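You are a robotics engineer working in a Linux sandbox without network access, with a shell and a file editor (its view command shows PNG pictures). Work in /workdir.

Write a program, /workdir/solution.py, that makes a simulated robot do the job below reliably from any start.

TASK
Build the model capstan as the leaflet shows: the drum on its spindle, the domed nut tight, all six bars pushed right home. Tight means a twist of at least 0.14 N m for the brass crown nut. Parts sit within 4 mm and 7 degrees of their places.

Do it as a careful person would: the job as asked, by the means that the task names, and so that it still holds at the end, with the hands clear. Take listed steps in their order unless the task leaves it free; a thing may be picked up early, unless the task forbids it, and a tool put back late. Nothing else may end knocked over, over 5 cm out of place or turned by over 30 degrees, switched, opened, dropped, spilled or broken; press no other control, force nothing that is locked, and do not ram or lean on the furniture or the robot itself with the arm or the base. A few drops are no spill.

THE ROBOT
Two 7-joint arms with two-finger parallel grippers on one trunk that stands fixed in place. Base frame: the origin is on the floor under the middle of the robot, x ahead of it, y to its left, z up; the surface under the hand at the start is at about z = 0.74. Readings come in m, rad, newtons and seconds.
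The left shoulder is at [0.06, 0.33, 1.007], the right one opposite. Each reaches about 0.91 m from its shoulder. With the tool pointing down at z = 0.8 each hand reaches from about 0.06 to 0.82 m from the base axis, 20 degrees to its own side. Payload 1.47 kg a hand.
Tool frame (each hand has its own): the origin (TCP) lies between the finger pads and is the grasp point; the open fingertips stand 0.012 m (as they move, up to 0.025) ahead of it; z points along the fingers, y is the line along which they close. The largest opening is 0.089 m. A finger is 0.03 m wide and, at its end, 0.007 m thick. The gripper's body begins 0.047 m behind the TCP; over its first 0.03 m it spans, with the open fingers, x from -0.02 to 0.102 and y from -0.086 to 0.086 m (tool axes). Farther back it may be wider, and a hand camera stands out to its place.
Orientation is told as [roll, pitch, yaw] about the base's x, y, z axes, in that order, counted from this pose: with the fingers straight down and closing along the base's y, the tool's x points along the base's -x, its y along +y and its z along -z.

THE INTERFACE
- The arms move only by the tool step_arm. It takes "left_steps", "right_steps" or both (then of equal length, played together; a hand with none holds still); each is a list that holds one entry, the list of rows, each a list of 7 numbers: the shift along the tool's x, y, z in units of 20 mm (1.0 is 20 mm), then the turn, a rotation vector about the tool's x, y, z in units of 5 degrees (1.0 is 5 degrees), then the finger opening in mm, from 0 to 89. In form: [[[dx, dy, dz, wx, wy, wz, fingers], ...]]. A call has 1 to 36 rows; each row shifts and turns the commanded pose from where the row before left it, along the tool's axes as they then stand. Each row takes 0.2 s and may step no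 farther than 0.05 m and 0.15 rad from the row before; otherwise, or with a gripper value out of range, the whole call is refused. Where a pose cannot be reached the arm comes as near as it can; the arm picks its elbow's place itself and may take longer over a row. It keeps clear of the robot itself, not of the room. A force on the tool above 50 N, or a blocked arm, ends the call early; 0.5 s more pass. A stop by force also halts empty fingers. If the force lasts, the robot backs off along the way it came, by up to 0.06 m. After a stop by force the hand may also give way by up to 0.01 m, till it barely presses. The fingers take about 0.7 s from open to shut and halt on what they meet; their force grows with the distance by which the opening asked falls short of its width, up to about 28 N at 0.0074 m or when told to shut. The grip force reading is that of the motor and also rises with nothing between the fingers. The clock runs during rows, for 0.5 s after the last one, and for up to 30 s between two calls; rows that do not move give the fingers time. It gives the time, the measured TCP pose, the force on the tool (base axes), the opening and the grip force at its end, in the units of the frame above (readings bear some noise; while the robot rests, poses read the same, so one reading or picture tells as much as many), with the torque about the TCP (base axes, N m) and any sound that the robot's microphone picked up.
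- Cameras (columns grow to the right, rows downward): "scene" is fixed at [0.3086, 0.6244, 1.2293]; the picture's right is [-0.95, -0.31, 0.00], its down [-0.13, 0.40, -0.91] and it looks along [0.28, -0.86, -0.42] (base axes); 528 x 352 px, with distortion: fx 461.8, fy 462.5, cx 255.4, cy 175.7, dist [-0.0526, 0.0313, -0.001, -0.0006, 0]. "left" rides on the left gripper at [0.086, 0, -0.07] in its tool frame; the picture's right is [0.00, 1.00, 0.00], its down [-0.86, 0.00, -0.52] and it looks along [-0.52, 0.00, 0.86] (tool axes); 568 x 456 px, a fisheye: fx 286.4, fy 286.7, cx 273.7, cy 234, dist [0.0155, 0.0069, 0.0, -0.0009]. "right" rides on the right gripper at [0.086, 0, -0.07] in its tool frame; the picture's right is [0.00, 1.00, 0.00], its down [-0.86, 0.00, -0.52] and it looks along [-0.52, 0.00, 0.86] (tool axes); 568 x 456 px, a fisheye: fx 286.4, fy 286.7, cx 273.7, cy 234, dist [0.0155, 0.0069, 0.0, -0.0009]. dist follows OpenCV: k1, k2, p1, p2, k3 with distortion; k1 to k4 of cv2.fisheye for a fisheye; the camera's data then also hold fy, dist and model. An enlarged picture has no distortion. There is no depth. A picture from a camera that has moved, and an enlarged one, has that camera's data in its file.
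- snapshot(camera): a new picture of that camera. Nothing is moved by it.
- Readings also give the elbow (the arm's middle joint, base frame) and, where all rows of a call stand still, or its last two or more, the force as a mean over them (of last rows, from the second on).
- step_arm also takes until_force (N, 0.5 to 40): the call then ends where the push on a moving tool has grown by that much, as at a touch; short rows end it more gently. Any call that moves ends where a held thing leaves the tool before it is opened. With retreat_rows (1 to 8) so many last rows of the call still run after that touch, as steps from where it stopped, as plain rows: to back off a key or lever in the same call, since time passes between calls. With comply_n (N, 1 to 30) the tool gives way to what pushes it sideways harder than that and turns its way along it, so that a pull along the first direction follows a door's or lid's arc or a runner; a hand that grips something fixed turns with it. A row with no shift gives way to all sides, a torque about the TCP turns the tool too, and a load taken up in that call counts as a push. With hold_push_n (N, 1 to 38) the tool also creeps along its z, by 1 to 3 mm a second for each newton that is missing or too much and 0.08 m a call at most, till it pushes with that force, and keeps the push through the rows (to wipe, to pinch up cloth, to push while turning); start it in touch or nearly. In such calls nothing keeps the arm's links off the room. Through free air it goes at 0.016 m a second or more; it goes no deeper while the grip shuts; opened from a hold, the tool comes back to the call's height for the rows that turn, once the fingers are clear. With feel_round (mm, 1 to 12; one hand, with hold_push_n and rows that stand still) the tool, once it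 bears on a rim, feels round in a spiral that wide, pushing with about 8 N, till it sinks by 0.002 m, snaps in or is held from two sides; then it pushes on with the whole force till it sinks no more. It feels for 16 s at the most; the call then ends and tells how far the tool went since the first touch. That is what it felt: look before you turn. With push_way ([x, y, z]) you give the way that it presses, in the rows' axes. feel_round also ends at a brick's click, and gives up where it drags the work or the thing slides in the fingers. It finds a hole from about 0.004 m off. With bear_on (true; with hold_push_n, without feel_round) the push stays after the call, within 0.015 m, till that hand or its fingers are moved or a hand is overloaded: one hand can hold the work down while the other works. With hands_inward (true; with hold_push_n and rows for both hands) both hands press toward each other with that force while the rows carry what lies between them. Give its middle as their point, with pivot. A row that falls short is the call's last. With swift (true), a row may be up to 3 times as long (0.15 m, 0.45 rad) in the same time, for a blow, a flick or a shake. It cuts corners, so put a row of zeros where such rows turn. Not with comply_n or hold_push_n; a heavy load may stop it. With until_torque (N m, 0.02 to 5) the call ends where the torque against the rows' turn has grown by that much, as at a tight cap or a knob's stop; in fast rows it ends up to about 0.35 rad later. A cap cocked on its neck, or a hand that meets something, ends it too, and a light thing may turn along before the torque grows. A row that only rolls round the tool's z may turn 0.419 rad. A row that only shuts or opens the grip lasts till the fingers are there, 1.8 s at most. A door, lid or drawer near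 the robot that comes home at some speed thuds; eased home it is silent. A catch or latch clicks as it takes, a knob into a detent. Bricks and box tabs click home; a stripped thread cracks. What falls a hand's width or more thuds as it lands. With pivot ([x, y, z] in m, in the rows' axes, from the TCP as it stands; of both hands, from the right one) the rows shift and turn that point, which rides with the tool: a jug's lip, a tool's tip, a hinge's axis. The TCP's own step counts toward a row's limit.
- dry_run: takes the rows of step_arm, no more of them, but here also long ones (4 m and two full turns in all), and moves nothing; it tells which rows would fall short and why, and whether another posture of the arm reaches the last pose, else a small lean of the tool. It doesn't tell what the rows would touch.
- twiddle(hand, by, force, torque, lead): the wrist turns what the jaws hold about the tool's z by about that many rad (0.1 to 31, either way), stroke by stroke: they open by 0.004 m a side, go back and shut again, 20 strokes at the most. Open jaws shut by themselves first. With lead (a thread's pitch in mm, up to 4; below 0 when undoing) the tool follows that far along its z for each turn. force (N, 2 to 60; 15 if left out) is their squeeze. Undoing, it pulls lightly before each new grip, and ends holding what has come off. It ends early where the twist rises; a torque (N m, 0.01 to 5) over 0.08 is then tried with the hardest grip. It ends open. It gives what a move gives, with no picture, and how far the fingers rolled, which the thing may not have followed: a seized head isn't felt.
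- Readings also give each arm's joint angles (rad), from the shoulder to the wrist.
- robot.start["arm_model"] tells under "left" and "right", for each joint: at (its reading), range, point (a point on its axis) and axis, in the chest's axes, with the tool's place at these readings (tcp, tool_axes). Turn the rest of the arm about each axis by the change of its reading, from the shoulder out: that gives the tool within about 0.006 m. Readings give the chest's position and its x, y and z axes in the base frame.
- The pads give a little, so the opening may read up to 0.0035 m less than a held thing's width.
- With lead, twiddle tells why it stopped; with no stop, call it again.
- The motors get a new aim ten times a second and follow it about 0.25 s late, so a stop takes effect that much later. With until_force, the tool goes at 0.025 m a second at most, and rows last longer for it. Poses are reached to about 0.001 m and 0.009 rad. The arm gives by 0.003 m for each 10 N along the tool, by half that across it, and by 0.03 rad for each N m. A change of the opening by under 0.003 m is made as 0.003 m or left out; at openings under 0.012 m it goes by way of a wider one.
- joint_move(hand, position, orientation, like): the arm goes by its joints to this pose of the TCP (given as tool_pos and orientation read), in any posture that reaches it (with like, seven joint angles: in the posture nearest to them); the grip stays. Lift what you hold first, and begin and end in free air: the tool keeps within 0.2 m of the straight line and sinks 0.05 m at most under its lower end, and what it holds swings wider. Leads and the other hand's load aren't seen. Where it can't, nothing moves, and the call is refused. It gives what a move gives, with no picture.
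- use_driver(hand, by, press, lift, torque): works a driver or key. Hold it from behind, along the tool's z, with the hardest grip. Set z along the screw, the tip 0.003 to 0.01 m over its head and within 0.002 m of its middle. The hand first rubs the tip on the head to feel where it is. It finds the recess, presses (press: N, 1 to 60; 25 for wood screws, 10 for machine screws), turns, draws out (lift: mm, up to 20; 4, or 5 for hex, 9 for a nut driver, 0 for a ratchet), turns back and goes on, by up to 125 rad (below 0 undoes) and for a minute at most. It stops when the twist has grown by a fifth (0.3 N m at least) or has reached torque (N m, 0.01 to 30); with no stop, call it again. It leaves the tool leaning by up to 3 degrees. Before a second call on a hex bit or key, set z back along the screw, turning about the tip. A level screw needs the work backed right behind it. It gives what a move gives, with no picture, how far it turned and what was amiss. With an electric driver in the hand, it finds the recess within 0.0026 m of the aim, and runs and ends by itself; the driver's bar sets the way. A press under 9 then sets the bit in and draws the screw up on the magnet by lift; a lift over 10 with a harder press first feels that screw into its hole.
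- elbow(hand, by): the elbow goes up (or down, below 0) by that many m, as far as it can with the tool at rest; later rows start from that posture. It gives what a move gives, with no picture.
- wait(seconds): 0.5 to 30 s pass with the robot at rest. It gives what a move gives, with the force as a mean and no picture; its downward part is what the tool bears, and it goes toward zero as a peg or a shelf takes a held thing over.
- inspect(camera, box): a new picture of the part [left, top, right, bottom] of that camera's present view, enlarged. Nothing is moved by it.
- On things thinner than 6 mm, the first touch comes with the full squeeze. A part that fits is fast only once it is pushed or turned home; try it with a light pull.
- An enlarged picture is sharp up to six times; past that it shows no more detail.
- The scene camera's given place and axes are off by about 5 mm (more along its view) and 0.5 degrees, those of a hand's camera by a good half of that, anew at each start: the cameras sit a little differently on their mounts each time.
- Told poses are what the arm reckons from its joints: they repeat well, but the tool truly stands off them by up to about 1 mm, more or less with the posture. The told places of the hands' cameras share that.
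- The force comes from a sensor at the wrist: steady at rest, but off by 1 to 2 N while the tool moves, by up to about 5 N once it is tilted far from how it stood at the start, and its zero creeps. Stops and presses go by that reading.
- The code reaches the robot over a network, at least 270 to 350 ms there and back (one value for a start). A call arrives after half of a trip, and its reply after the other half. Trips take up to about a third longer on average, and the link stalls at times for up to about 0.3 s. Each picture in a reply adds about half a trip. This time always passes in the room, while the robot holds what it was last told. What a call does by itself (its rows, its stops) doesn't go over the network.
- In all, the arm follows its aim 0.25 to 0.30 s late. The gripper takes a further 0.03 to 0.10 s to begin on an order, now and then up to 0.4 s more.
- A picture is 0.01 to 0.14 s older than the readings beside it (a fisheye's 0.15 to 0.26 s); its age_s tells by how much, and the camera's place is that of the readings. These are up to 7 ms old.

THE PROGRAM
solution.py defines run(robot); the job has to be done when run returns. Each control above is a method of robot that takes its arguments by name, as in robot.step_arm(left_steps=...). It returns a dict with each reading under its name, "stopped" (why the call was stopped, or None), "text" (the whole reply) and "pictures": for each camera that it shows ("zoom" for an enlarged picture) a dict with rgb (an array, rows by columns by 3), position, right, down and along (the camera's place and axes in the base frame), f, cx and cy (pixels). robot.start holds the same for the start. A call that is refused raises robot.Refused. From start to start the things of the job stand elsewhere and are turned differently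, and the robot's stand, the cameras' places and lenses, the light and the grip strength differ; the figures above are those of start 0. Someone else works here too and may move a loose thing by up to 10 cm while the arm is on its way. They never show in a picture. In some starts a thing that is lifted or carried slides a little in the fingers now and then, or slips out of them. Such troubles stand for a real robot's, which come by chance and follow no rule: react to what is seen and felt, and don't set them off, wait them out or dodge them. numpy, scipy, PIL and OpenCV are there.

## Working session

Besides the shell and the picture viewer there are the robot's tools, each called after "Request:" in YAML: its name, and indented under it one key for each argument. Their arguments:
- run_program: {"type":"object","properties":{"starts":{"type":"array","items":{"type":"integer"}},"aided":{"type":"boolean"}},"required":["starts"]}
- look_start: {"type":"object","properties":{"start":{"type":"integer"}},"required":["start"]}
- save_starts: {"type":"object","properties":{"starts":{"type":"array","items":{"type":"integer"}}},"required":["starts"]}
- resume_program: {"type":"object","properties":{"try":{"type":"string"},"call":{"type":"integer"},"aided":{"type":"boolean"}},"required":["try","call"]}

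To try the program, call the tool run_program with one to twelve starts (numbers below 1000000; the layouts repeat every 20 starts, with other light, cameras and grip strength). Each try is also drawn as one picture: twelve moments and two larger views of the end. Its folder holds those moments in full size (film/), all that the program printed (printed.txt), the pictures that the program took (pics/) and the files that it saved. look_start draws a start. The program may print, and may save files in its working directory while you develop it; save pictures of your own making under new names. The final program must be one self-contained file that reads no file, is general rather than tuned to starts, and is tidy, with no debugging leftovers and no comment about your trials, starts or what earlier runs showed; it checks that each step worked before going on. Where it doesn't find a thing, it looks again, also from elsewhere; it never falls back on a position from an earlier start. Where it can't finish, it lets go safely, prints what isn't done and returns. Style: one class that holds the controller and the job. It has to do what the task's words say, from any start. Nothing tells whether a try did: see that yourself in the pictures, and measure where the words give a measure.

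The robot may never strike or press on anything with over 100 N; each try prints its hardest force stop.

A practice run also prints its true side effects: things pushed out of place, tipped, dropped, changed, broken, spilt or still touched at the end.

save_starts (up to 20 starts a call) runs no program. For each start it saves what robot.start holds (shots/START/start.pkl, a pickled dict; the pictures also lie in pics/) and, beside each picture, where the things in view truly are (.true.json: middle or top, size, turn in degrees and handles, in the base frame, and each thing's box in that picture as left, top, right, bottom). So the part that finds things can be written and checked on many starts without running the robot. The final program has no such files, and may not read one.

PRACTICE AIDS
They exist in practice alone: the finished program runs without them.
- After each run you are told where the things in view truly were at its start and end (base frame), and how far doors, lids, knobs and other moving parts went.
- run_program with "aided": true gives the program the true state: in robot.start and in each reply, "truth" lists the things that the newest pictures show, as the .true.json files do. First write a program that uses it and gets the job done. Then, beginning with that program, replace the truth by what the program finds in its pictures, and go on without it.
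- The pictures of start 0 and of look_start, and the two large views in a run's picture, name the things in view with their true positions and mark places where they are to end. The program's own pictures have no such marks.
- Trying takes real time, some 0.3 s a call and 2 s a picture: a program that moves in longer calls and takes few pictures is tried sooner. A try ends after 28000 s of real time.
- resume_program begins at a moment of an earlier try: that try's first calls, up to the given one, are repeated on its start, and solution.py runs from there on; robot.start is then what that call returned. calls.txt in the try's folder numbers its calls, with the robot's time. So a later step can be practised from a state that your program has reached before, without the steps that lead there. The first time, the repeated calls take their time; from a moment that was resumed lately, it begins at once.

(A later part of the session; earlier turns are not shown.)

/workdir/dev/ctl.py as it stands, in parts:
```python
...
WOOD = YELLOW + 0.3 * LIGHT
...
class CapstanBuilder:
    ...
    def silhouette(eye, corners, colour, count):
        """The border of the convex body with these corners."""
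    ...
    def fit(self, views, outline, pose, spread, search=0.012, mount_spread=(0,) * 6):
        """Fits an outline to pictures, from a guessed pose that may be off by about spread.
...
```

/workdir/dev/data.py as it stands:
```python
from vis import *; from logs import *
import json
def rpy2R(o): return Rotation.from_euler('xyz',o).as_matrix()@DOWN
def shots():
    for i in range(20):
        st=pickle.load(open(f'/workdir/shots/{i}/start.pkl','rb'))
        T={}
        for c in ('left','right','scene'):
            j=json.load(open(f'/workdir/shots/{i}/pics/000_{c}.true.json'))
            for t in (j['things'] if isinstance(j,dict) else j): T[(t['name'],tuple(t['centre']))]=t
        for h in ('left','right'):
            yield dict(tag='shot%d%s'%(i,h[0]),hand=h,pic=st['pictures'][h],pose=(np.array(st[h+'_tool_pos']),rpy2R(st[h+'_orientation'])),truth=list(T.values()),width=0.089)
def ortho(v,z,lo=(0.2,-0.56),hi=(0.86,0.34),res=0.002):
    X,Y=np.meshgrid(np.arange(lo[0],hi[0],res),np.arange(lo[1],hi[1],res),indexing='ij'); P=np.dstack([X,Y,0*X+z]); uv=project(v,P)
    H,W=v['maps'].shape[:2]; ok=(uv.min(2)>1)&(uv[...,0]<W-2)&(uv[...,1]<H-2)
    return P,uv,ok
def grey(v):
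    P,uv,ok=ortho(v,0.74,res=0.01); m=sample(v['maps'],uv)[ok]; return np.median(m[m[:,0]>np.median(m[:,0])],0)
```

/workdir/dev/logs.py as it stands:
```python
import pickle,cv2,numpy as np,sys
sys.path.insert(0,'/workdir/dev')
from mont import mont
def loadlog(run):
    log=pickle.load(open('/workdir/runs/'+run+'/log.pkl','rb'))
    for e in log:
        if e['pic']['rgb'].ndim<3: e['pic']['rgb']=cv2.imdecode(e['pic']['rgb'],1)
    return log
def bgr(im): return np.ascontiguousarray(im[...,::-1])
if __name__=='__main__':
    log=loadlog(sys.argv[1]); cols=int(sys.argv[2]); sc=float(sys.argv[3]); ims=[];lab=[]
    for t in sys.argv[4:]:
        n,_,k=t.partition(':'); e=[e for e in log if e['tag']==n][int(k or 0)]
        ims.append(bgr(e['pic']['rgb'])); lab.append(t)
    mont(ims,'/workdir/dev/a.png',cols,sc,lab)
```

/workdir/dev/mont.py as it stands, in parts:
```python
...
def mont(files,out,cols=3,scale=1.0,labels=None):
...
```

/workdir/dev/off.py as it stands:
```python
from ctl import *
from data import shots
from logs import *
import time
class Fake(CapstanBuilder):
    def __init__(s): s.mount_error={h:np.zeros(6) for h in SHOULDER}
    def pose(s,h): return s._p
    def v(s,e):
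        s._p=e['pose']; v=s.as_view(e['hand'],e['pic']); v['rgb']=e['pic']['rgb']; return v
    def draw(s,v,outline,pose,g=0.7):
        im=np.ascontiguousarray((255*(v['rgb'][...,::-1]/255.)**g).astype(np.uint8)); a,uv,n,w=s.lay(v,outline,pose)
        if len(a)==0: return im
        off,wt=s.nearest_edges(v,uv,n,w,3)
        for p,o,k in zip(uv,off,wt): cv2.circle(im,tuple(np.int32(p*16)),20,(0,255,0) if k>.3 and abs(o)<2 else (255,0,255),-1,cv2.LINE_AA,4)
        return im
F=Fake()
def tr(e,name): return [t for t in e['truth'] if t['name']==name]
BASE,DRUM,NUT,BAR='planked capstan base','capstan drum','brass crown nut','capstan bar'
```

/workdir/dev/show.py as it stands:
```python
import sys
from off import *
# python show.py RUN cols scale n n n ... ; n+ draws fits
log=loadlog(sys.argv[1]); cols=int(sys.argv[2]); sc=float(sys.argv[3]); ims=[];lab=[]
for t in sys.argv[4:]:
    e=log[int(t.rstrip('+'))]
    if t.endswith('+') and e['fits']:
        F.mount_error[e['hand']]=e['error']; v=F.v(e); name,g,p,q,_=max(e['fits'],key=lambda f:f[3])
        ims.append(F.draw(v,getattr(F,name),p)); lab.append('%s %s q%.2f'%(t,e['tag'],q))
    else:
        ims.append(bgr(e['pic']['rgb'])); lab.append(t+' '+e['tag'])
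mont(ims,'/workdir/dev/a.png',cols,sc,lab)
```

```bash
cd /workdir; grep -v "find_nut nut q0.[0-4]" runs/017_start0/events.txt | sed -n '/BARS/,$p' | head -90 | cut -c1-170 | sed 's/the force on the tool changed by as much as was asked; the commanded pose now//'; echo; tail -8 runs/017_start9/events.txt | cut -c1-200; tail -12 runs/017_start9/calls.txt | cut -c1-300
```

```text
 343.4 BARS [] planks 87
 355.3 #39 pick bar q0.95 [ 0.5953 -0.3076  0.756 ] err [-0.3 -0.4  1. ] tilt 0/0.4 
 372.1 #40 sight_base capstan q0.77 [ 0.5095 -0.0515  0.7691] err [-0.6  0.3 -0.1] tilt 0/0.0 
 372.1 socket q0.81 err -1.2
 375.8 #41 sight_held bar q0.87 [ 0.5364 -0.1689  0.8318] err [-1.  -0.7  2.2] tilt 1/1.3 
 375.8 held [-0.1 -0.1 14.7] slid [-0.6 -0.1 -0.2] [ 0.  -1.3 -0.1]
 386.0 > touch stopped in row 16 (right hand):   [0.5243, -0.1146, 0.8469] [-0.4, -0.5, -0.1]
 395.7 > touch stopped in row 4 (right hand):  l [0.4693, -0.102, 0.8467] [-1.0, -0.7, 0.3]
 395.7 pushed 0.4
 404.5 #42 sight_base top q1.00 [ 0.5098 -0.0511  0.7689] err [-0.8 -0.3 -0.1] tilt 0/0.0 
 404.5 #43 survey_bars bar_end q1.00 [ 0.4687 -0.1033  0.8298] err [-0.8 -0.2 -0. ] tilt 3/3.0 
 404.5 BARS [(20, 66.4)] planks 87
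 416.6 #46 pick bar q0.94 [ 0.554  -0.3154  0.7564] err [-0.6 -0.2  0.6] tilt 0/0.4 
 433.0 #47 sight_base capstan q0.72 [ 0.5098 -0.0513  0.769 ] err [-0.7 -0.1  0. ] tilt 0/0.0 
 433.0 socket q0.61 err -1.1
 437.0 #48 sight_held bar q0.88 [ 0.551  -0.1655  0.8313] err [-1.4 -0.5  1.7] tilt 0/1.3 
 437.0 held [-1.  -0.5 15.6] slid [-0.7 -0.5  0.9] [-0.  -1.  -0.1]
 456.8 > touch stopped in row 4 (right hand):  l [0.4687, -0.1016, 0.8473] [-0.7, 0.0, 0.0]
 456.8 pushed 0.4
 465.6 #49 sight_base top q1.00 [ 0.5096 -0.0508  0.7691] err [-0.4  0.2 -0.2] tilt 0/0.0 
 465.6 #50 survey_bars bar_end q1.00 [ 0.4683 -0.1027  0.8298] err [-0.1 -0.4  0.2] tilt 3/3.0 
 465.6 #50 survey_bars bar_end q1.00 [ 0.4441 -0.0386  0.8298] err [-0.8  0.5 -0. ] tilt 3/3.0 
 465.6 BARS [(20, 66.3), (-42, 66.5)] planks 87
 478.4 #53 pick bar q0.98 [ 0.6776 -0.2915  0.7563] err [-0.3 -0.7  0.7] tilt 0/0.3 
 496.0 #54 sight_base capstan q0.73 [ 0.51   -0.0509  0.7691] err [-0.1 -0.1 -0.1] tilt 0/0.0 
 496.0 socket q0.58 err -1.4
 500.0 #55 sight_held bar q0.92 [ 0.5497 -0.1655  0.8309] err [-1.5 -0.2  2.1] tilt 0/1.5 
 500.0 held [-0.7 -0.1 15.2] slid [-0.8 -0.1  1. ] [ 0.  -1.4 -0.1]
 506.4 > touch stopped in row 15 (right hand):   [0.5312, -0.1127, 0.8477] [-0.1, -0.8, -0.8]
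 516.1 > touch stopped in row 4 (right hand):  l [0.4692, -0.1017, 0.8472] [-1.0, -0.8, -0.3]
 516.1 pushed 0.5
 525.0 #56 sight_base top q0.99 [ 0.51   -0.0507  0.7689] err [-0.3 -0.2  0. ] tilt 0/0.0 
 525.0 #57 survey_bars bar_end q1.00 [ 0.4686 -0.1026  0.8298] err [-0.6  0.1  0. ] tilt 3/3.0 
 525.0 #57 survey_bars bar_end q1.00 [0.4864 0.0116 0.8298] err [-0.3 -0.7  0.1] tilt 3/3.0 
 525.0 #57 survey_bars bar_end q1.00 [ 0.4442 -0.0422  0.8298] err [0.2 0.  0.3] tilt 3/3.0 
 525.0 BARS [(20, 66.4), (-101, 66.6), (-39, 66.4)] planks 87
 538.2 #60 pick bar q0.97 [ 0.719  -0.2837  0.7565] err [-0.3 -0.1  0.5] tilt 0/0.2 
 556.2 #61 sight_base capstan q0.74 [ 0.5103 -0.0512  0.7689] err [ 0.2 -0.2  0.1] tilt 0/0.0 
 556.2 socket q0.65 err -1.3
 560.2 #62 sight_held bar q0.92 [ 0.5509 -0.1649  0.8318] err [-1.  -0.2  2.2] tilt 1/1.3 
 560.2 held [-0.6  0.1 16.5] slid [-0.9  0.1  0.9] [-0.  -1.3 -0.2]
 570.0 > touch stopped in row 14 (right hand):   [0.5328, -0.1156, 0.8484] [-0.5, 0.2, 0.7]
 579.8 > touch stopped in row 5 (right hand):  l [0.4695, -0.1055, 0.8484] [-1.2, 0.6, 0.3]
 579.8 pushed 0.9
 588.7 #63 sight_base top q1.00 [ 0.5103 -0.0509  0.7689] err [-0.7 -0.9 -0.2] tilt 0/0.0 
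 588.7 #64 survey_bars bar_end q1.00 [ 0.4691 -0.105   0.8297] err [-2.2 -0.4 -0.4] tilt 3/3.0 
 588.7 #64 survey_bars bar_end q1.00 [0.5461 0.0057 0.8298] err [-0.5 -0.5  0.1] tilt 3/3.0 
 588.7 #64 survey_bars bar_end q1.00 [0.4793 0.008  0.8298] err [-0.5  0.5  0.1] tilt 3/3.0 
 588.7 #64 survey_bars bar_end q1.00 [ 0.4437 -0.048   0.8298] err [-1.  -0.4 -0.1] tilt 3/3.0 
 588.7 BARS [(21, 68.1), (-154, 67.0), (-94, 66.5), (-34, 66.6)] planks 87
 606.6 > touch stopped in row 6 (right hand):  l [0.4717, -0.1023, 0.8446] [-0.7, -0.1, -0.2]
 606.6 pushed 3.4
 616.3 > touch stopped in row 4 (right hand):  l [0.4709, -0.1016, 0.8446] [-1.3, -0.6, 0.0]
 616.3 pushed 1.5
 625.2 #65 sight_base top q0.99 [ 0.5099 -0.0508  0.7689] err [-0.2 -0.   0. ] tilt 0/0.0 
 625.2 #66 survey_bars bar_end q1.00 [ 0.4696 -0.1032  0.8298] err [-0.1  0.4  0.2] tilt 3/3.0 
 625.2 #66 survey_bars bar_end q1.00 [5.534e-01 3.000e-04 8.298e-01] err [-0.6  0.4  0.1] tilt 3/3.0 
 625.2 #66 survey_bars bar_end q1.00 [0.4875 0.0121 0.8298] err [ 0.2 -0.5  0.3] tilt 3/3.0 
 625.2 #66 survey_bars bar_end q1.00 [ 0.4445 -0.0391  0.8298] err [-1.  -0.1 -0.1] tilt 3/3.0 
 625.2 BARS [(21, 66.1), (-162, 67.1), (-102, 66.8), (-42, 66.4)] planks 87
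 637.3 #69 pick bar q0.94 [ 0.6361 -0.2975  0.755 ] err [-2.4 -0.6  2. ] tilt 0/0.1 
 654.6 #70 sight_base capstan q0.74 [ 0.5103 -0.0511  0.7689] err [ 0.2 -0.3  0.1] tilt 0/0.0 
 654.6 socket q0.63 err -1.5
 658.6 #71 sight_held bar q0.79 [ 0.5521 -0.1654  0.8328] err [-3.7 -0.4  2.2] tilt 0/0.3 
 658.6 held [-1.6 -0.4 13.9] slid [-1.  -0.4 -0.9] [ 0.   0.1 -0.1]
 678.8 > touch stopped in row 6 (right hand):  l [0.4683, -0.1002, 0.8452] [0.3, -1.0, -0.1]
 678.8 pushed 2.0
 687.8 #72 sight_base top q1.00 [ 0.5088 -0.0507  0.7689] err [-0.4 -0.  -0. ] tilt 0/0.0 
 687.8 #73 survey_bars bar_end q1.00 [ 0.4666 -0.1018  0.8298] err [ 0.1 -0.6  0.2] tilt 3/3.0 
 687.8 #73 survey_bars bar_end q1.00 [ 0.574  -0.0664  0.8297] err [-0.5 -0.4  0.1] tilt 3/3.0 
 687.8 #73 survey_bars bar_end q1.00 [ 0.5547 -0.002   0.8298] err [-0.2  0.2  0.2] tilt 3/3.0 
 687.8 #73 survey_bars bar_end q1.00 [0.4899 0.013  0.8298] err [-0.9 -0.5 -0. ] tilt 3/3.0 
 687.8 #73 survey_bars bar_end q1.00 [ 0.4438 -0.038   0.8298] err [-0.1  0.1  0.2] tilt 3/3.0 
 687.8 BARS [(19, 66.2), (135, 67.1), (-165, 66.9), (-105, 66.4), (-43, 66.2)] planks 87
 700.2 > go right hand out of reach, approached as far as the arm can: row 10 (row 10: joint 1 at its end (1 is at the sho [0.7402, -0.2739, 1.0007] [-0.7, -0.1, 0.2]
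 700.2 PROBLEM the right hand did not get where it was sent ['mount_bars', 'insert_bar', 'pick', 'travel', 'go', 'follow']
 707.0 #76 sight_base top q1.00 [ 0.5089 -0.0506  0.769 ] err [-0.4 -0.2 -0.1] tilt 0/0.0 
 707.0 #77 survey_bars bar_end q1.00 [ 0.4668 -0.1017  0.8298] err [ 0.2 -0.9  0.3] tilt 3/3.0 
 707.0 #77 survey_bars bar_end q1.00 [ 0.5742 -0.0662  0.8297] err [-0.5 -0.6  0.1] tilt 3/3.0 
 707.0 #77 survey_bars bar_end q1.00 [ 0.5549 -0.0019  0.8298] err [-0.2 -0.   0.2] tilt 3/3.0 
 707.0 #77 survey_bars bar_end q1.00 [0.49   0.0132 0.8298] err [-1.  -0.7 -0.1] tilt 3/3.0 
 707.0 #77 survey_bars bar_end q1.00 [ 0.444  -0.0379  0.8298] err [-0.1 -0.1  0.2] tilt 3/3.0 
 707.0 BARS [(19, 66.2), (135, 67.2), (-165, 67.0), (-105, 66.5), (-43, 66.1)] planks 87
 718.9 > go right hand out of reach, approached as far as the arm can: row 10 (row 10: joint 1 at its end (1 is at the sho [0.7382, -0.2751, 0.9998] [-0.2, -0.1, 0.1]
 718.9 PROBLEM the right hand did not get where it was sent ['mount_bars', 'insert_bar', 'pick', 'travel', 'go', 'follow']
 725.0 #80 sight_base top q0.99 [ 0.5088 -0.0505  0.7689] err [-0.5 -0.1 -0.1] tilt 0/0.0 
 725.0 #81 survey_bars bar_end q1.00 [ 0.4667 -0.1016  0.8298] err [ 0.  -0.7  0.2] tilt 3/3.0 
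 725.0 #81 survey_bars bar_end q1.00 [ 0.5741 -0.0663  0.8297] err [-0.6 -0.5  0.1] tilt 3/3.0 
 725.0 #81 survey_bars bar_end q1.00 [ 0.5548 -0.0019  0.8298] err [-0.3  0.1  0.2] tilt 3/3.0 
 725.0 #81 survey_bars bar_end q1.00 [0.4899 0.0132 0.8298] err [-1.1 -0.6 -0.1] tilt 3/3.0 

  88.4 > go right hand out of reach, approached as far as the arm can: row 2 (row 2: the arm is stretched; short by 0.011  [0.6726, -0.0283, 0.9945] [0.2, 0.1, -0.2]
  88.4 PROBLEM the right hand did not get where it was sent ['mount_nut', 'sight_base', 'travel', 'go', 'follow']
  89.6 > go right hand out of reach, approached as far as the arm can: row 2 (row 2: the arm is stretched; short by 0.01 m [0.6726, -0.0281, 0.9948] [0.2, 0.1, -0.2]
  89.6 PROBLEM the right hand did not get where it was sent ['mount_nut', 'sight_base', 'travel', 'go', 'follow']
  90.9 > go right hand out of reach, approached as far as the arm can: row 2 (row 2: the arm is stretched; short by 0.01 m [0.6726, -0.0278, 0.9941] [0.1, 0.1, -0.1]
  90.9 PROBLEM the right hand did not get where it was sent ['mount_nut', 'sight_base', 'travel', 'go', 'follow']
  92.1 > go right hand out of reach, approached as far as the arm can: row 2 (row 2: the arm is stretched; short by 0.01 m [0.6734, -0.029, 0.9939] [0.2, 0.1, 0.1]
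  92.1 PROBLEM the right hand did not get where it was sent ['mount_nut', 'sight_base', 'travel', 'go', 'follow']
39 80.8 s step_arm
40 82.1 s step_arm
41 83.3 s step_arm
42 84.6 s step_arm
43 85.9 s step_arm
44 87.1 s step_arm
45 88.4 s step_arm
46 89.6 s step_arm
47 90.9 s step_arm
48 92.1 s step_arm
49 94.0 s step_arm
50 98.7 s step_arm
```

```bash
cd /workdir; grep -v "find_nut nut q0.[0-4]" runs/017_start2/events.txt | sed -n '/BARS/,$p' | head -75 | cut -c1-200 | sed 's/the force on the tool changed by as much as was asked; the commanded pose now//'
```

```text
 380.6 BARS [] planks 38
 388.9 #38 pick bar q0.93 [ 0.5203 -0.299   0.7571] err [ 0.1 -0.3 -0.1] tilt 0/0.2 
 405.8 #39 sight_base capstan q0.83 [ 0.6338 -0.0239  0.7691] err [-1.1 -0.1 -0.1] tilt 0/0.0 
 405.8 socket q0.90 err -1.2
 410.0 #40 sight_held bar q0.79 [ 0.6629 -0.1422  0.8305] err [-1.7 -0.3  1.5] tilt 0/2.1 
 410.0 held [-0.7  0.2 15.9] slid [-1.1  0.2  1.3] [ 0.  -1.9 -0. ]
 420.5 > touch stopped in row 15 (right hand):   [0.65, -0.0875, 0.8486] [0.2, -0.9, 0.1]
 430.5 > touch stopped in row 4 (right hand):  l [0.5904, -0.0726, 0.8486] [-0.2, -0.5, -0.3]
 430.5 pushed 1.3
 439.5 #41 sight_base top q0.91 [ 0.6338 -0.024   0.7688] err [-1.  -0.3 -0.1] tilt 0/0.0 
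 439.5 #42 survey_bars bar_end q1.00 [ 0.5894 -0.0736  0.8298] err [-0.7  0.3  0. ] tilt 3/3.0 
 439.5 BARS [(20, 66.6)] planks 38
 447.7 #44 pick bar q0.92 [ 0.561  -0.2878  0.7571] err [-0.2 -0.  -0.1] tilt 0/0.0 
 464.3 #45 sight_base capstan q0.77 [ 0.6341 -0.0242  0.7691] err [-0.8 -0.3 -0. ] tilt 0/0.0 
 464.3 socket q0.57 err -0.8
 468.6 #46 sight_held bar q0.73 [ 0.6675 -0.1415  0.8315] err [-0.6  0.3  1.5] tilt 1/2.5 
 468.6 held [-0.8  0.5 16.3] slid [-0.5  0.5  1.1] [ 0.  -2.3 -0.1]
 479.2 > touch stopped in row 15 (right hand):   [0.6528, -0.0868, 0.8487] [0.1, -0.8, -0.3]
 489.3 > touch stopped in row 4 (right hand):  l [0.5904, -0.073, 0.849] [-0.6, -0.4, 0.0]
 489.3 pushed 0.7
 498.4 #47 sight_base top q0.91 [ 0.6341 -0.0241  0.7688] err [-1.3  0.3 -0.2] tilt 0/0.0 
 498.4 #48 survey_bars bar_end q1.00 [ 0.5897 -0.0736  0.8298] err [-0.6  0.   0. ] tilt 3/3.0 
 498.4 #48 survey_bars bar_end q1.00 [ 0.5681 -0.013   0.8298] err [-0.6  0.8  0.1] tilt 3/3.0 
 498.4 BARS [(20, 66.5), (-38, 66.9)] planks 38
 508.1 #50 pick bar q0.70 [ 0.5652 -0.32    0.7503] err [-46.2  31.6   6.7] tilt 0/0.1 
 526.2 #51 sight_base capstan q0.52 [ 0.6345 -0.0239  0.7691] err [-0.9 -0.9 -0.1] tilt 0/0.0 
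 526.2 socket q0.58 err -1.1
 530.4 #52 sight_held bar q0.57 [ 0.6709 -0.1435  0.8285] err [-45.6  32.5  10.2] tilt 0/3.7 
 530.4 held [ 2.7  0.5 19.8] slid [2.1 0.5 3.4] [-0.  -3.9  0.1]
 537.5 > touch stopped in row 6 (right hand):  l [0.6596, -0.1035, 0.8516] [0.5, -0.8, -0.6]
 542.7 #53 sight_base capstan q0.51 [ 0.6338 -0.0243  0.769 ] err [-0.8 -0.1  0. ] tilt 0/0.0 
 542.7 socket q0.56 err -1.8
 546.9 #54 sight_held bar q0.53 [ 0.6703 -0.1439  0.832 ] err [-42.1  32.   10.5] tilt 4/3.8 
 546.9 #54 sight_held bar q0.51 [ 0.6678 -0.136   0.8319] err [-50.3  32.   10.1] tilt 4/2.2 
 546.9 #54 sight_held bar q0.45 [ 0.6681 -0.1369  0.8348] err [-49.2  32.    7.2] tilt 4/10.2 
 546.9 #54 sight_held bar q0.51 [ 0.6699 -0.1425  0.8333] err [-43.4  32.    9.1] tilt 4/1.2 
 546.9 #54 sight_held bar q0.39 [ 0.6689 -0.1389  0.8342] err [-47.1  31.8   7.9] tilt 4/12.5 
 546.9 held [ 6.2  0.5 19.7] slid [ 3.6  0.  -0. ] [-0.  -3.3  0. ]
 555.2 > touch stopped in row 4 (right hand):  l [0.6583, -0.1027, 0.8514] [0.3, -0.7, -0.6]
 560.0 #55 sight_base capstan q0.51 [ 0.6341 -0.0241  0.7689] err [-0.8 -0.4  0.1] tilt 0/0.0 
 560.0 socket q0.61 err -1.5
 563.8 #56 sight_held bar q0.51 [ 0.6711 -0.1407  0.8333] err [-41.4  32.5   9.4] tilt 7/0.4 
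 563.8 #56 sight_held bar q0.51 [ 0.6711 -0.1408  0.8341] err [-41.2  32.5   8.7] tilt 7/0.7 
 563.8 #56 sight_held bar q0.51 [ 0.6711 -0.1407  0.8335] err [-41.3  32.5   9.2] tilt 7/0.4 
 563.8 #56 sight_held bar q0.56 [ 0.6678 -0.1303  0.8337] err [-52.1  32.5   7.7] tilt 7/9.0 
 563.8 held [-3.9  0.8 17.7] slid [-10.1   0.3  -2. ] [0.  9.1 0.1]
 572.9 > touch stopped in row 9 (right hand):  l [0.6608, -0.1059, 0.8502] [0.5, -1.2, -0.7]
 578.2 #57 sight_base capstan q0.52 [ 0.6338 -0.0238  0.769 ] err [-1.2 -0.2 -0. ] tilt 0/0.0 
 578.2 socket q0.62 err -1.3
 582.4 #58 sight_held bar q0.49 [ 0.6716 -0.1413  0.8289] err [-50.9  32.3   9.5] tilt 2/2.5 
 582.4 #58 sight_held bar q0.53 [ 0.6725 -0.144   0.8295] err [-48.   32.2   8.8] tilt 2/3.5 
 582.4 #58 sight_held bar q0.58 [ 0.673  -0.1454  0.8278] err [-46.5  32.2  10.5] tilt 2/6.5 
 582.4 held [ 2.1  0.5 20.5] slid [ 5.9 -0.2  2.7] [ 0.  -6.8 -0.1]
 591.2 > touch stopped in row 6 (right hand):  l [0.6597, -0.1033, 0.851] [0.3, -1.3, -0.6]
 596.3 #59 sight_base capstan q0.52 [ 0.6338 -0.0237  0.769 ] err [-1.3 -0.2 -0. ] tilt 0/0.0 
 596.3 socket q0.62 err -1.5
 600.5 #60 sight_held bar q0.57 [ 0.668  -0.1313  0.8366] err [-53.9  32.5   7.9] tilt 5/5.8 
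 600.5 held [-5.9  0.5 17.4] slid [-8.  -0.  -3.1] [-0.  -5.8  0. ]
 609.7 > touch stopped in row 10 (right hand):   [0.6582, -0.1012, 0.8526] [0.4, -0.8, -0.5]
 612.0 PROBLEM the bar does not go into the socket ['mount_bars', 'insert_bar']
 621.6 > touch stopped in row 8 (right hand):  l [0.5671, -0.3194, 0.7756] [-0.3, -0.2, -0.7]
 632.9 #61 sight_base top q0.90 [ 0.6334 -0.0237  0.7688] err [-0.6  0.4  0. ] tilt 0/0.0 
 632.9 #62 survey_bars bar_end q1.00 [ 0.5895 -0.0736  0.8298] err [-0.7  0.2  0. ] tilt 3/3.0 
 632.9 #62 survey_bars bar_end q1.00 [ 0.5674 -0.0131  0.8298] err [-0.3  0.6  0.2] tilt 3/3.0 
 632.9 BARS [(21, 66.4), (-37, 66.9)] planks 38
 642.5 #64 pick bar q0.70 [ 0.5728 -0.3186  0.7509] err [-44.9  30.9   6. ] tilt 0/0.1 
 660.7 #65 sight_base capstan q0.50 [ 0.634  -0.0236  0.7691] err [-1.3 -0.4 -0.1] tilt 0/0.0 
 660.7 socket q0.58 err -1.4
 664.9 #66 sight_held bar q0.55 [ 0.6717 -0.1426  0.8288] err [-44.2  32.6   9. ] tilt 0/3.6 
 664.9 #66 sight_held bar q0.50 [ 0.6697 -0.1363  0.8289] err [-50.8  32.6   8.8] tilt 0/0.9 
 664.9 #66 sight_held bar q0.53 [ 0.6731 -0.147   0.8277] err [-39.6  32.6  10.1] tilt 0/8.0 
 664.9 #66 sight_held bar q0.42 [ 0.6712 -0.1401  0.8337] err [-46.7  32.3   4.1] tilt 0/3.5 
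 664.9 #66 sight_held bar q0.46 [ 0.6734 -0.1469  0.8327] err [-39.6  32.2   5. ] tilt 0/16.3 
 664.9 held [ 1.2  0.9 19.9] slid [1.8 0.9 3.6] [-0.  -3.6  0.1]
 673.7 > touch stopped in row 5 (right hand):  l [0.6599, -0.1049, 0.8518] [0.5, -1.0, -0.6]
```

```bash
cd /workdir/dev; python show.py 017_start2 2 0.9 49+ 50+ 51 52+; python - <<'E'
from off import *
log=loadlog('017_start2')
for k in (37,43,49,63):
    e=log[k]; print(k,e['tag'],e['pose'][0].round(3))
    for n,g,p,q,_ in e['fits']:
        d=min(np.linalg.norm(np.array(t['centre'])-p[0]) for t in tr(e,BAR)); print('  q%.2f'%q,p[0].round(4),'d %.1f'%(d*1000))
print([t for t in log[49]['truth'] if 'rest' in t['name']])
E
```

```text
37 findW [0.601 0.026 0.96 ]
  q0.90 [ 0.5608 -0.2864  0.7572] d 1.6
  q0.92 [ 0.5193 -0.2998  0.7545] d 2.7
  q0.55 [ 0.5949 -0.2537  0.7573] d 24.1
  q0.59 [ 0.6349 -0.2255  0.7572] d 40.1
  q0.63 [ 0.5537 -0.2468  0.759 ] d 41.9
  q0.73 [ 0.5671 -0.3125  0.7533] d 25.6
  q0.49 [ 0.5131 -0.2741  0.7571] d 25.9
  q0.67 [ 0.677  -0.2145  0.7567] d 39.8
  q0.64 [ 0.6243 -0.227   0.7593] d 42.0
43 findW [0.602 0.027 0.961]
  q0.90 [ 0.561  -0.2864  0.757 ] d 1.6
  q0.54 [ 0.5945 -0.2518  0.7576] d 26.0
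  q0.74 [ 0.5533 -0.2474  0.7575] d 41.3
  q0.70 [ 0.6557 -0.2208  0.7555] d 42.3
  q0.87 [ 0.5666 -0.3133  0.7525] d 26.3
  q0.30 [ 0.537  -0.1339  0.756 ] d 108.9
  q0.60 [ 0.6233 -0.2265  0.76  ] d 42.9
  q0.50 [ 0.5259 -0.2569  0.7552] d 46.9
49 findW [0.601 0.028 0.96 ]
  q0.79 [ 0.5496 -0.2525  0.7518] d 57.2
  q0.97 [ 0.5666 -0.3123  0.7528] d 49.5
  q0.70 [ 0.657  -0.2206  0.7553] d 41.7
  q0.54 [ 0.5945 -0.2519  0.7569] d 26.0
  q0.28 [ 0.5019 -0.0012  0.7584] d 98.9
  q0.30 [ 0.5399 -0.1319  0.7562] d 106.4
  q0.65 [ 0.6771 -0.2142  0.7568] d 40.1
  q0.62 [ 0.6084 -0.2331  0.756 ] d 44.5
63 findW [0.602 0.027 0.961]
  q0.81 [ 0.5592 -0.248   0.7559] d 56.7
  q1.00 [ 0.5733 -0.3118  0.7528] d 49.4
  q0.54 [ 0.6021 -0.252   0.7571] d 25.7
  q0.63 [ 0.6434 -0.2251  0.7571] d 41.2
  q0.62 [ 0.629  -0.2279  0.7583] d 42.6
  q0.57 [ 0.5317 -0.257   0.7542] d 78.9
  q0.25 [ 0.5274 -0.1402  0.7567] d 116.9
[{'name': 'bar rest', 'centre': [0.621, -0.271, 0.746], 'size': [0.074, 0.25, 0.012], 'yaw': -75.0, 'tilt': 0, 'foot_top_z': [0.74, 0.752]}]
```

View /workdir/dev/a.png

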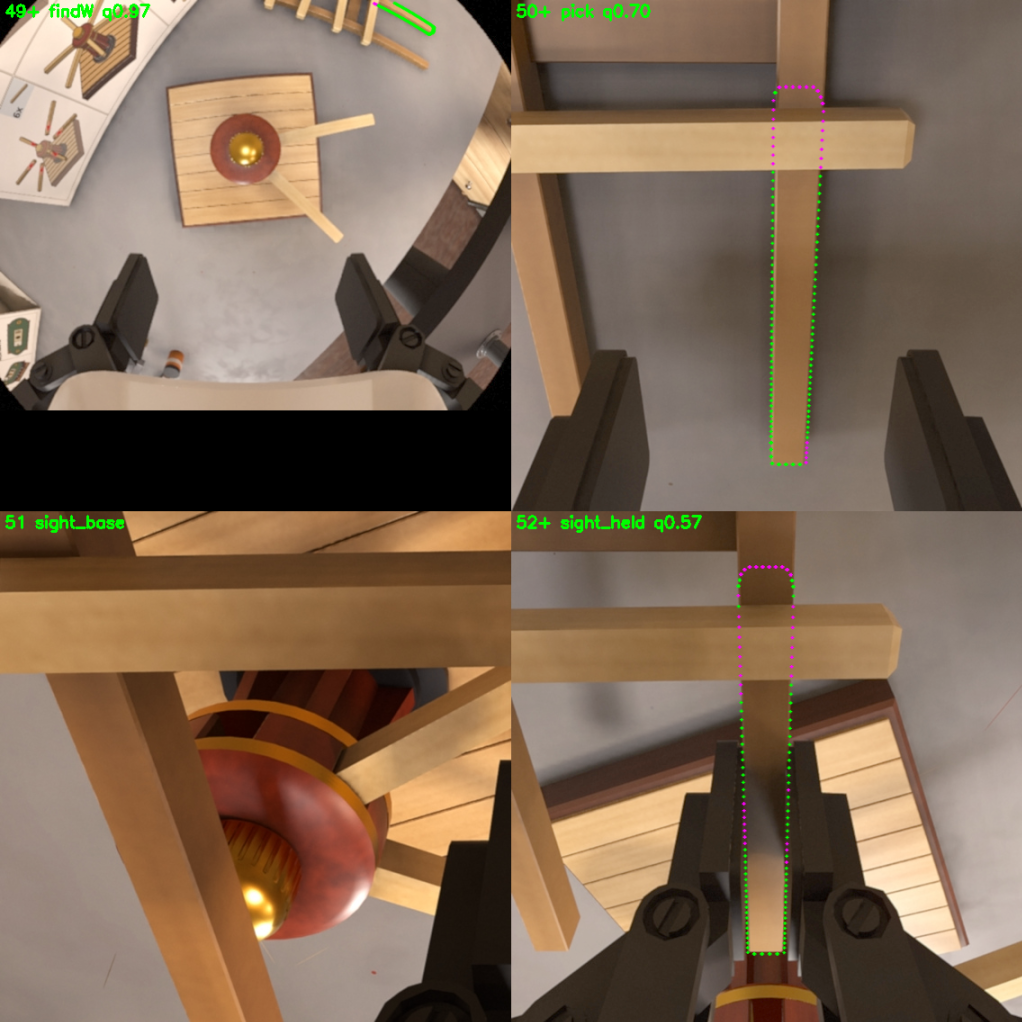

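```bash
cd /workdir/dev; cat > b1.py <<'E'
from off import *
import sys
items=[]
for r,n in (('017_start0',75),('017_start2',48),('016_start2',43)):
    log=loadlog(r)
    for i,e in enumerate(log[:n]):
        if e['fits'] and e['fits'][0][0]=='bar_outline' and e['tag'] in('sight_held','pick'):
            F.mount_error[e['hand']]=e['error']; v=F.v(e); g=e['fits'][0][1] if e['tag']=='sight_held' else e['fits'][0][2]
            t=min(tr(e,BAR),key=lambda t:np.linalg.norm(t['centre']-g[0]))
            items.append((e['tag'],v,g,t,e['fits'][0][4]))
def mk(L,w,h,c,w2,h2,cut):
    def out(eye):
        signs = np.array([(x, y, z) for x in (-1, 1) for y in (-1, 1) for z in (-1, 1)])
        corners = np.vstack([signs * (L - c, w, h), signs * (L, w2, h2)])
        b = F.silhouette(eye, corners, WOOD, 120)
        b = b[:, np.abs(b[0,:,0])>=cut]
        ends = b[:, np.abs(b[0, :, 0]) > L - c-0.0001]
        return np.hstack([b, ends, ends])
    return out
if __name__=='__main__':
  for P in [(.055,.0052,.005,.002,.0039,.0038,0),(.055,.0052,.005,.002,.0039,.0038,.02),(.055,.005,.005,.002,.0039,.0038,0.02),(.055,.005,.005,.0015,.0035,.0035,0.02),(.055,.0051,.005,.0015,.0036,.0035,0.02)]:
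    print(P)
    for tag in ('pick','sight_held'):
        R=[]
        for tg,v,g,t,sp in items:
            if tg!=tag: continue
            p,q,_=F.fit([v],mk(*P),g,sp); e=v['tool'][1].T@(p[0]-t['centre'])*1000
            R.append([*e,np.degrees(np.arcsin(p[1][2,0]))*np.sign(p[1][:,0]@v['tool'][1][:,0]),q])
        print('  ',tag,np.mean(R,0).round(2),np.std(R,0).round(2))
  H=[I for I in items if I[0]=='sight_held']
  mont([F.draw(I[1],mk(*P),F.fit([I[1]],mk(*P),I[2],I[4])[0]) for I in (H[0],H[5])],'a.png',2,1.0)
E
python b1.py
```

```text
(0.055, 0.0052, 0.005, 0.002, 0.0039, 0.0038, 0)
   pick [-0.53 -0.35  0.76 -0.37  0.94] [0.81 0.24 0.79 0.29 0.02]
   sight_held [-1.49 -0.29  1.87 -1.49  0.82] [0.89 0.27 0.35 0.59 0.08]
(0.055, 0.0052, 0.005, 0.002, 0.0039, 0.0038, 0.02)
   pick [-0.49 -0.35  0.65 -0.29  0.93] [0.8  0.24 0.72 0.22 0.02]
   sight_held [-1.51 -0.29  1.91 -1.52  0.89] [0.86 0.27 0.28 0.66 0.08]
(0.055, 0.005, 0.005, 0.002, 0.0039, 0.0038, 0.02)
   pick [-0.32 -0.36  0.22 -0.03  0.9 ] [0.79 0.24 0.64 0.14 0.03]
   sight_held [-0.44 -0.31 -0.03 -0.01  0.87] [0.83 0.27 0.25 0.67 0.08]
(0.055, 0.005, 0.005, 0.0015, 0.0035, 0.0035, 0.02)
   pick [-0.24 -0.37  0.11 -0.09  0.92] [0.77 0.24 0.6  0.15 0.02]
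   sight_held [-0.56 -0.32  0.49 -0.2   0.85] [0.74 0.27 0.23 0.86 0.09]
(0.055, 0.0051, 0.005, 0.0015, 0.0036, 0.0035, 0.02)
   pick [-0.31 -0.36  0.28 -0.19  0.93] [0.78 0.24 0.65 0.2  0.02]
   sight_held [-1.08 -0.29  1.41 -0.92  0.87] [0.77 0.27 0.21 0.83 0.09]
```

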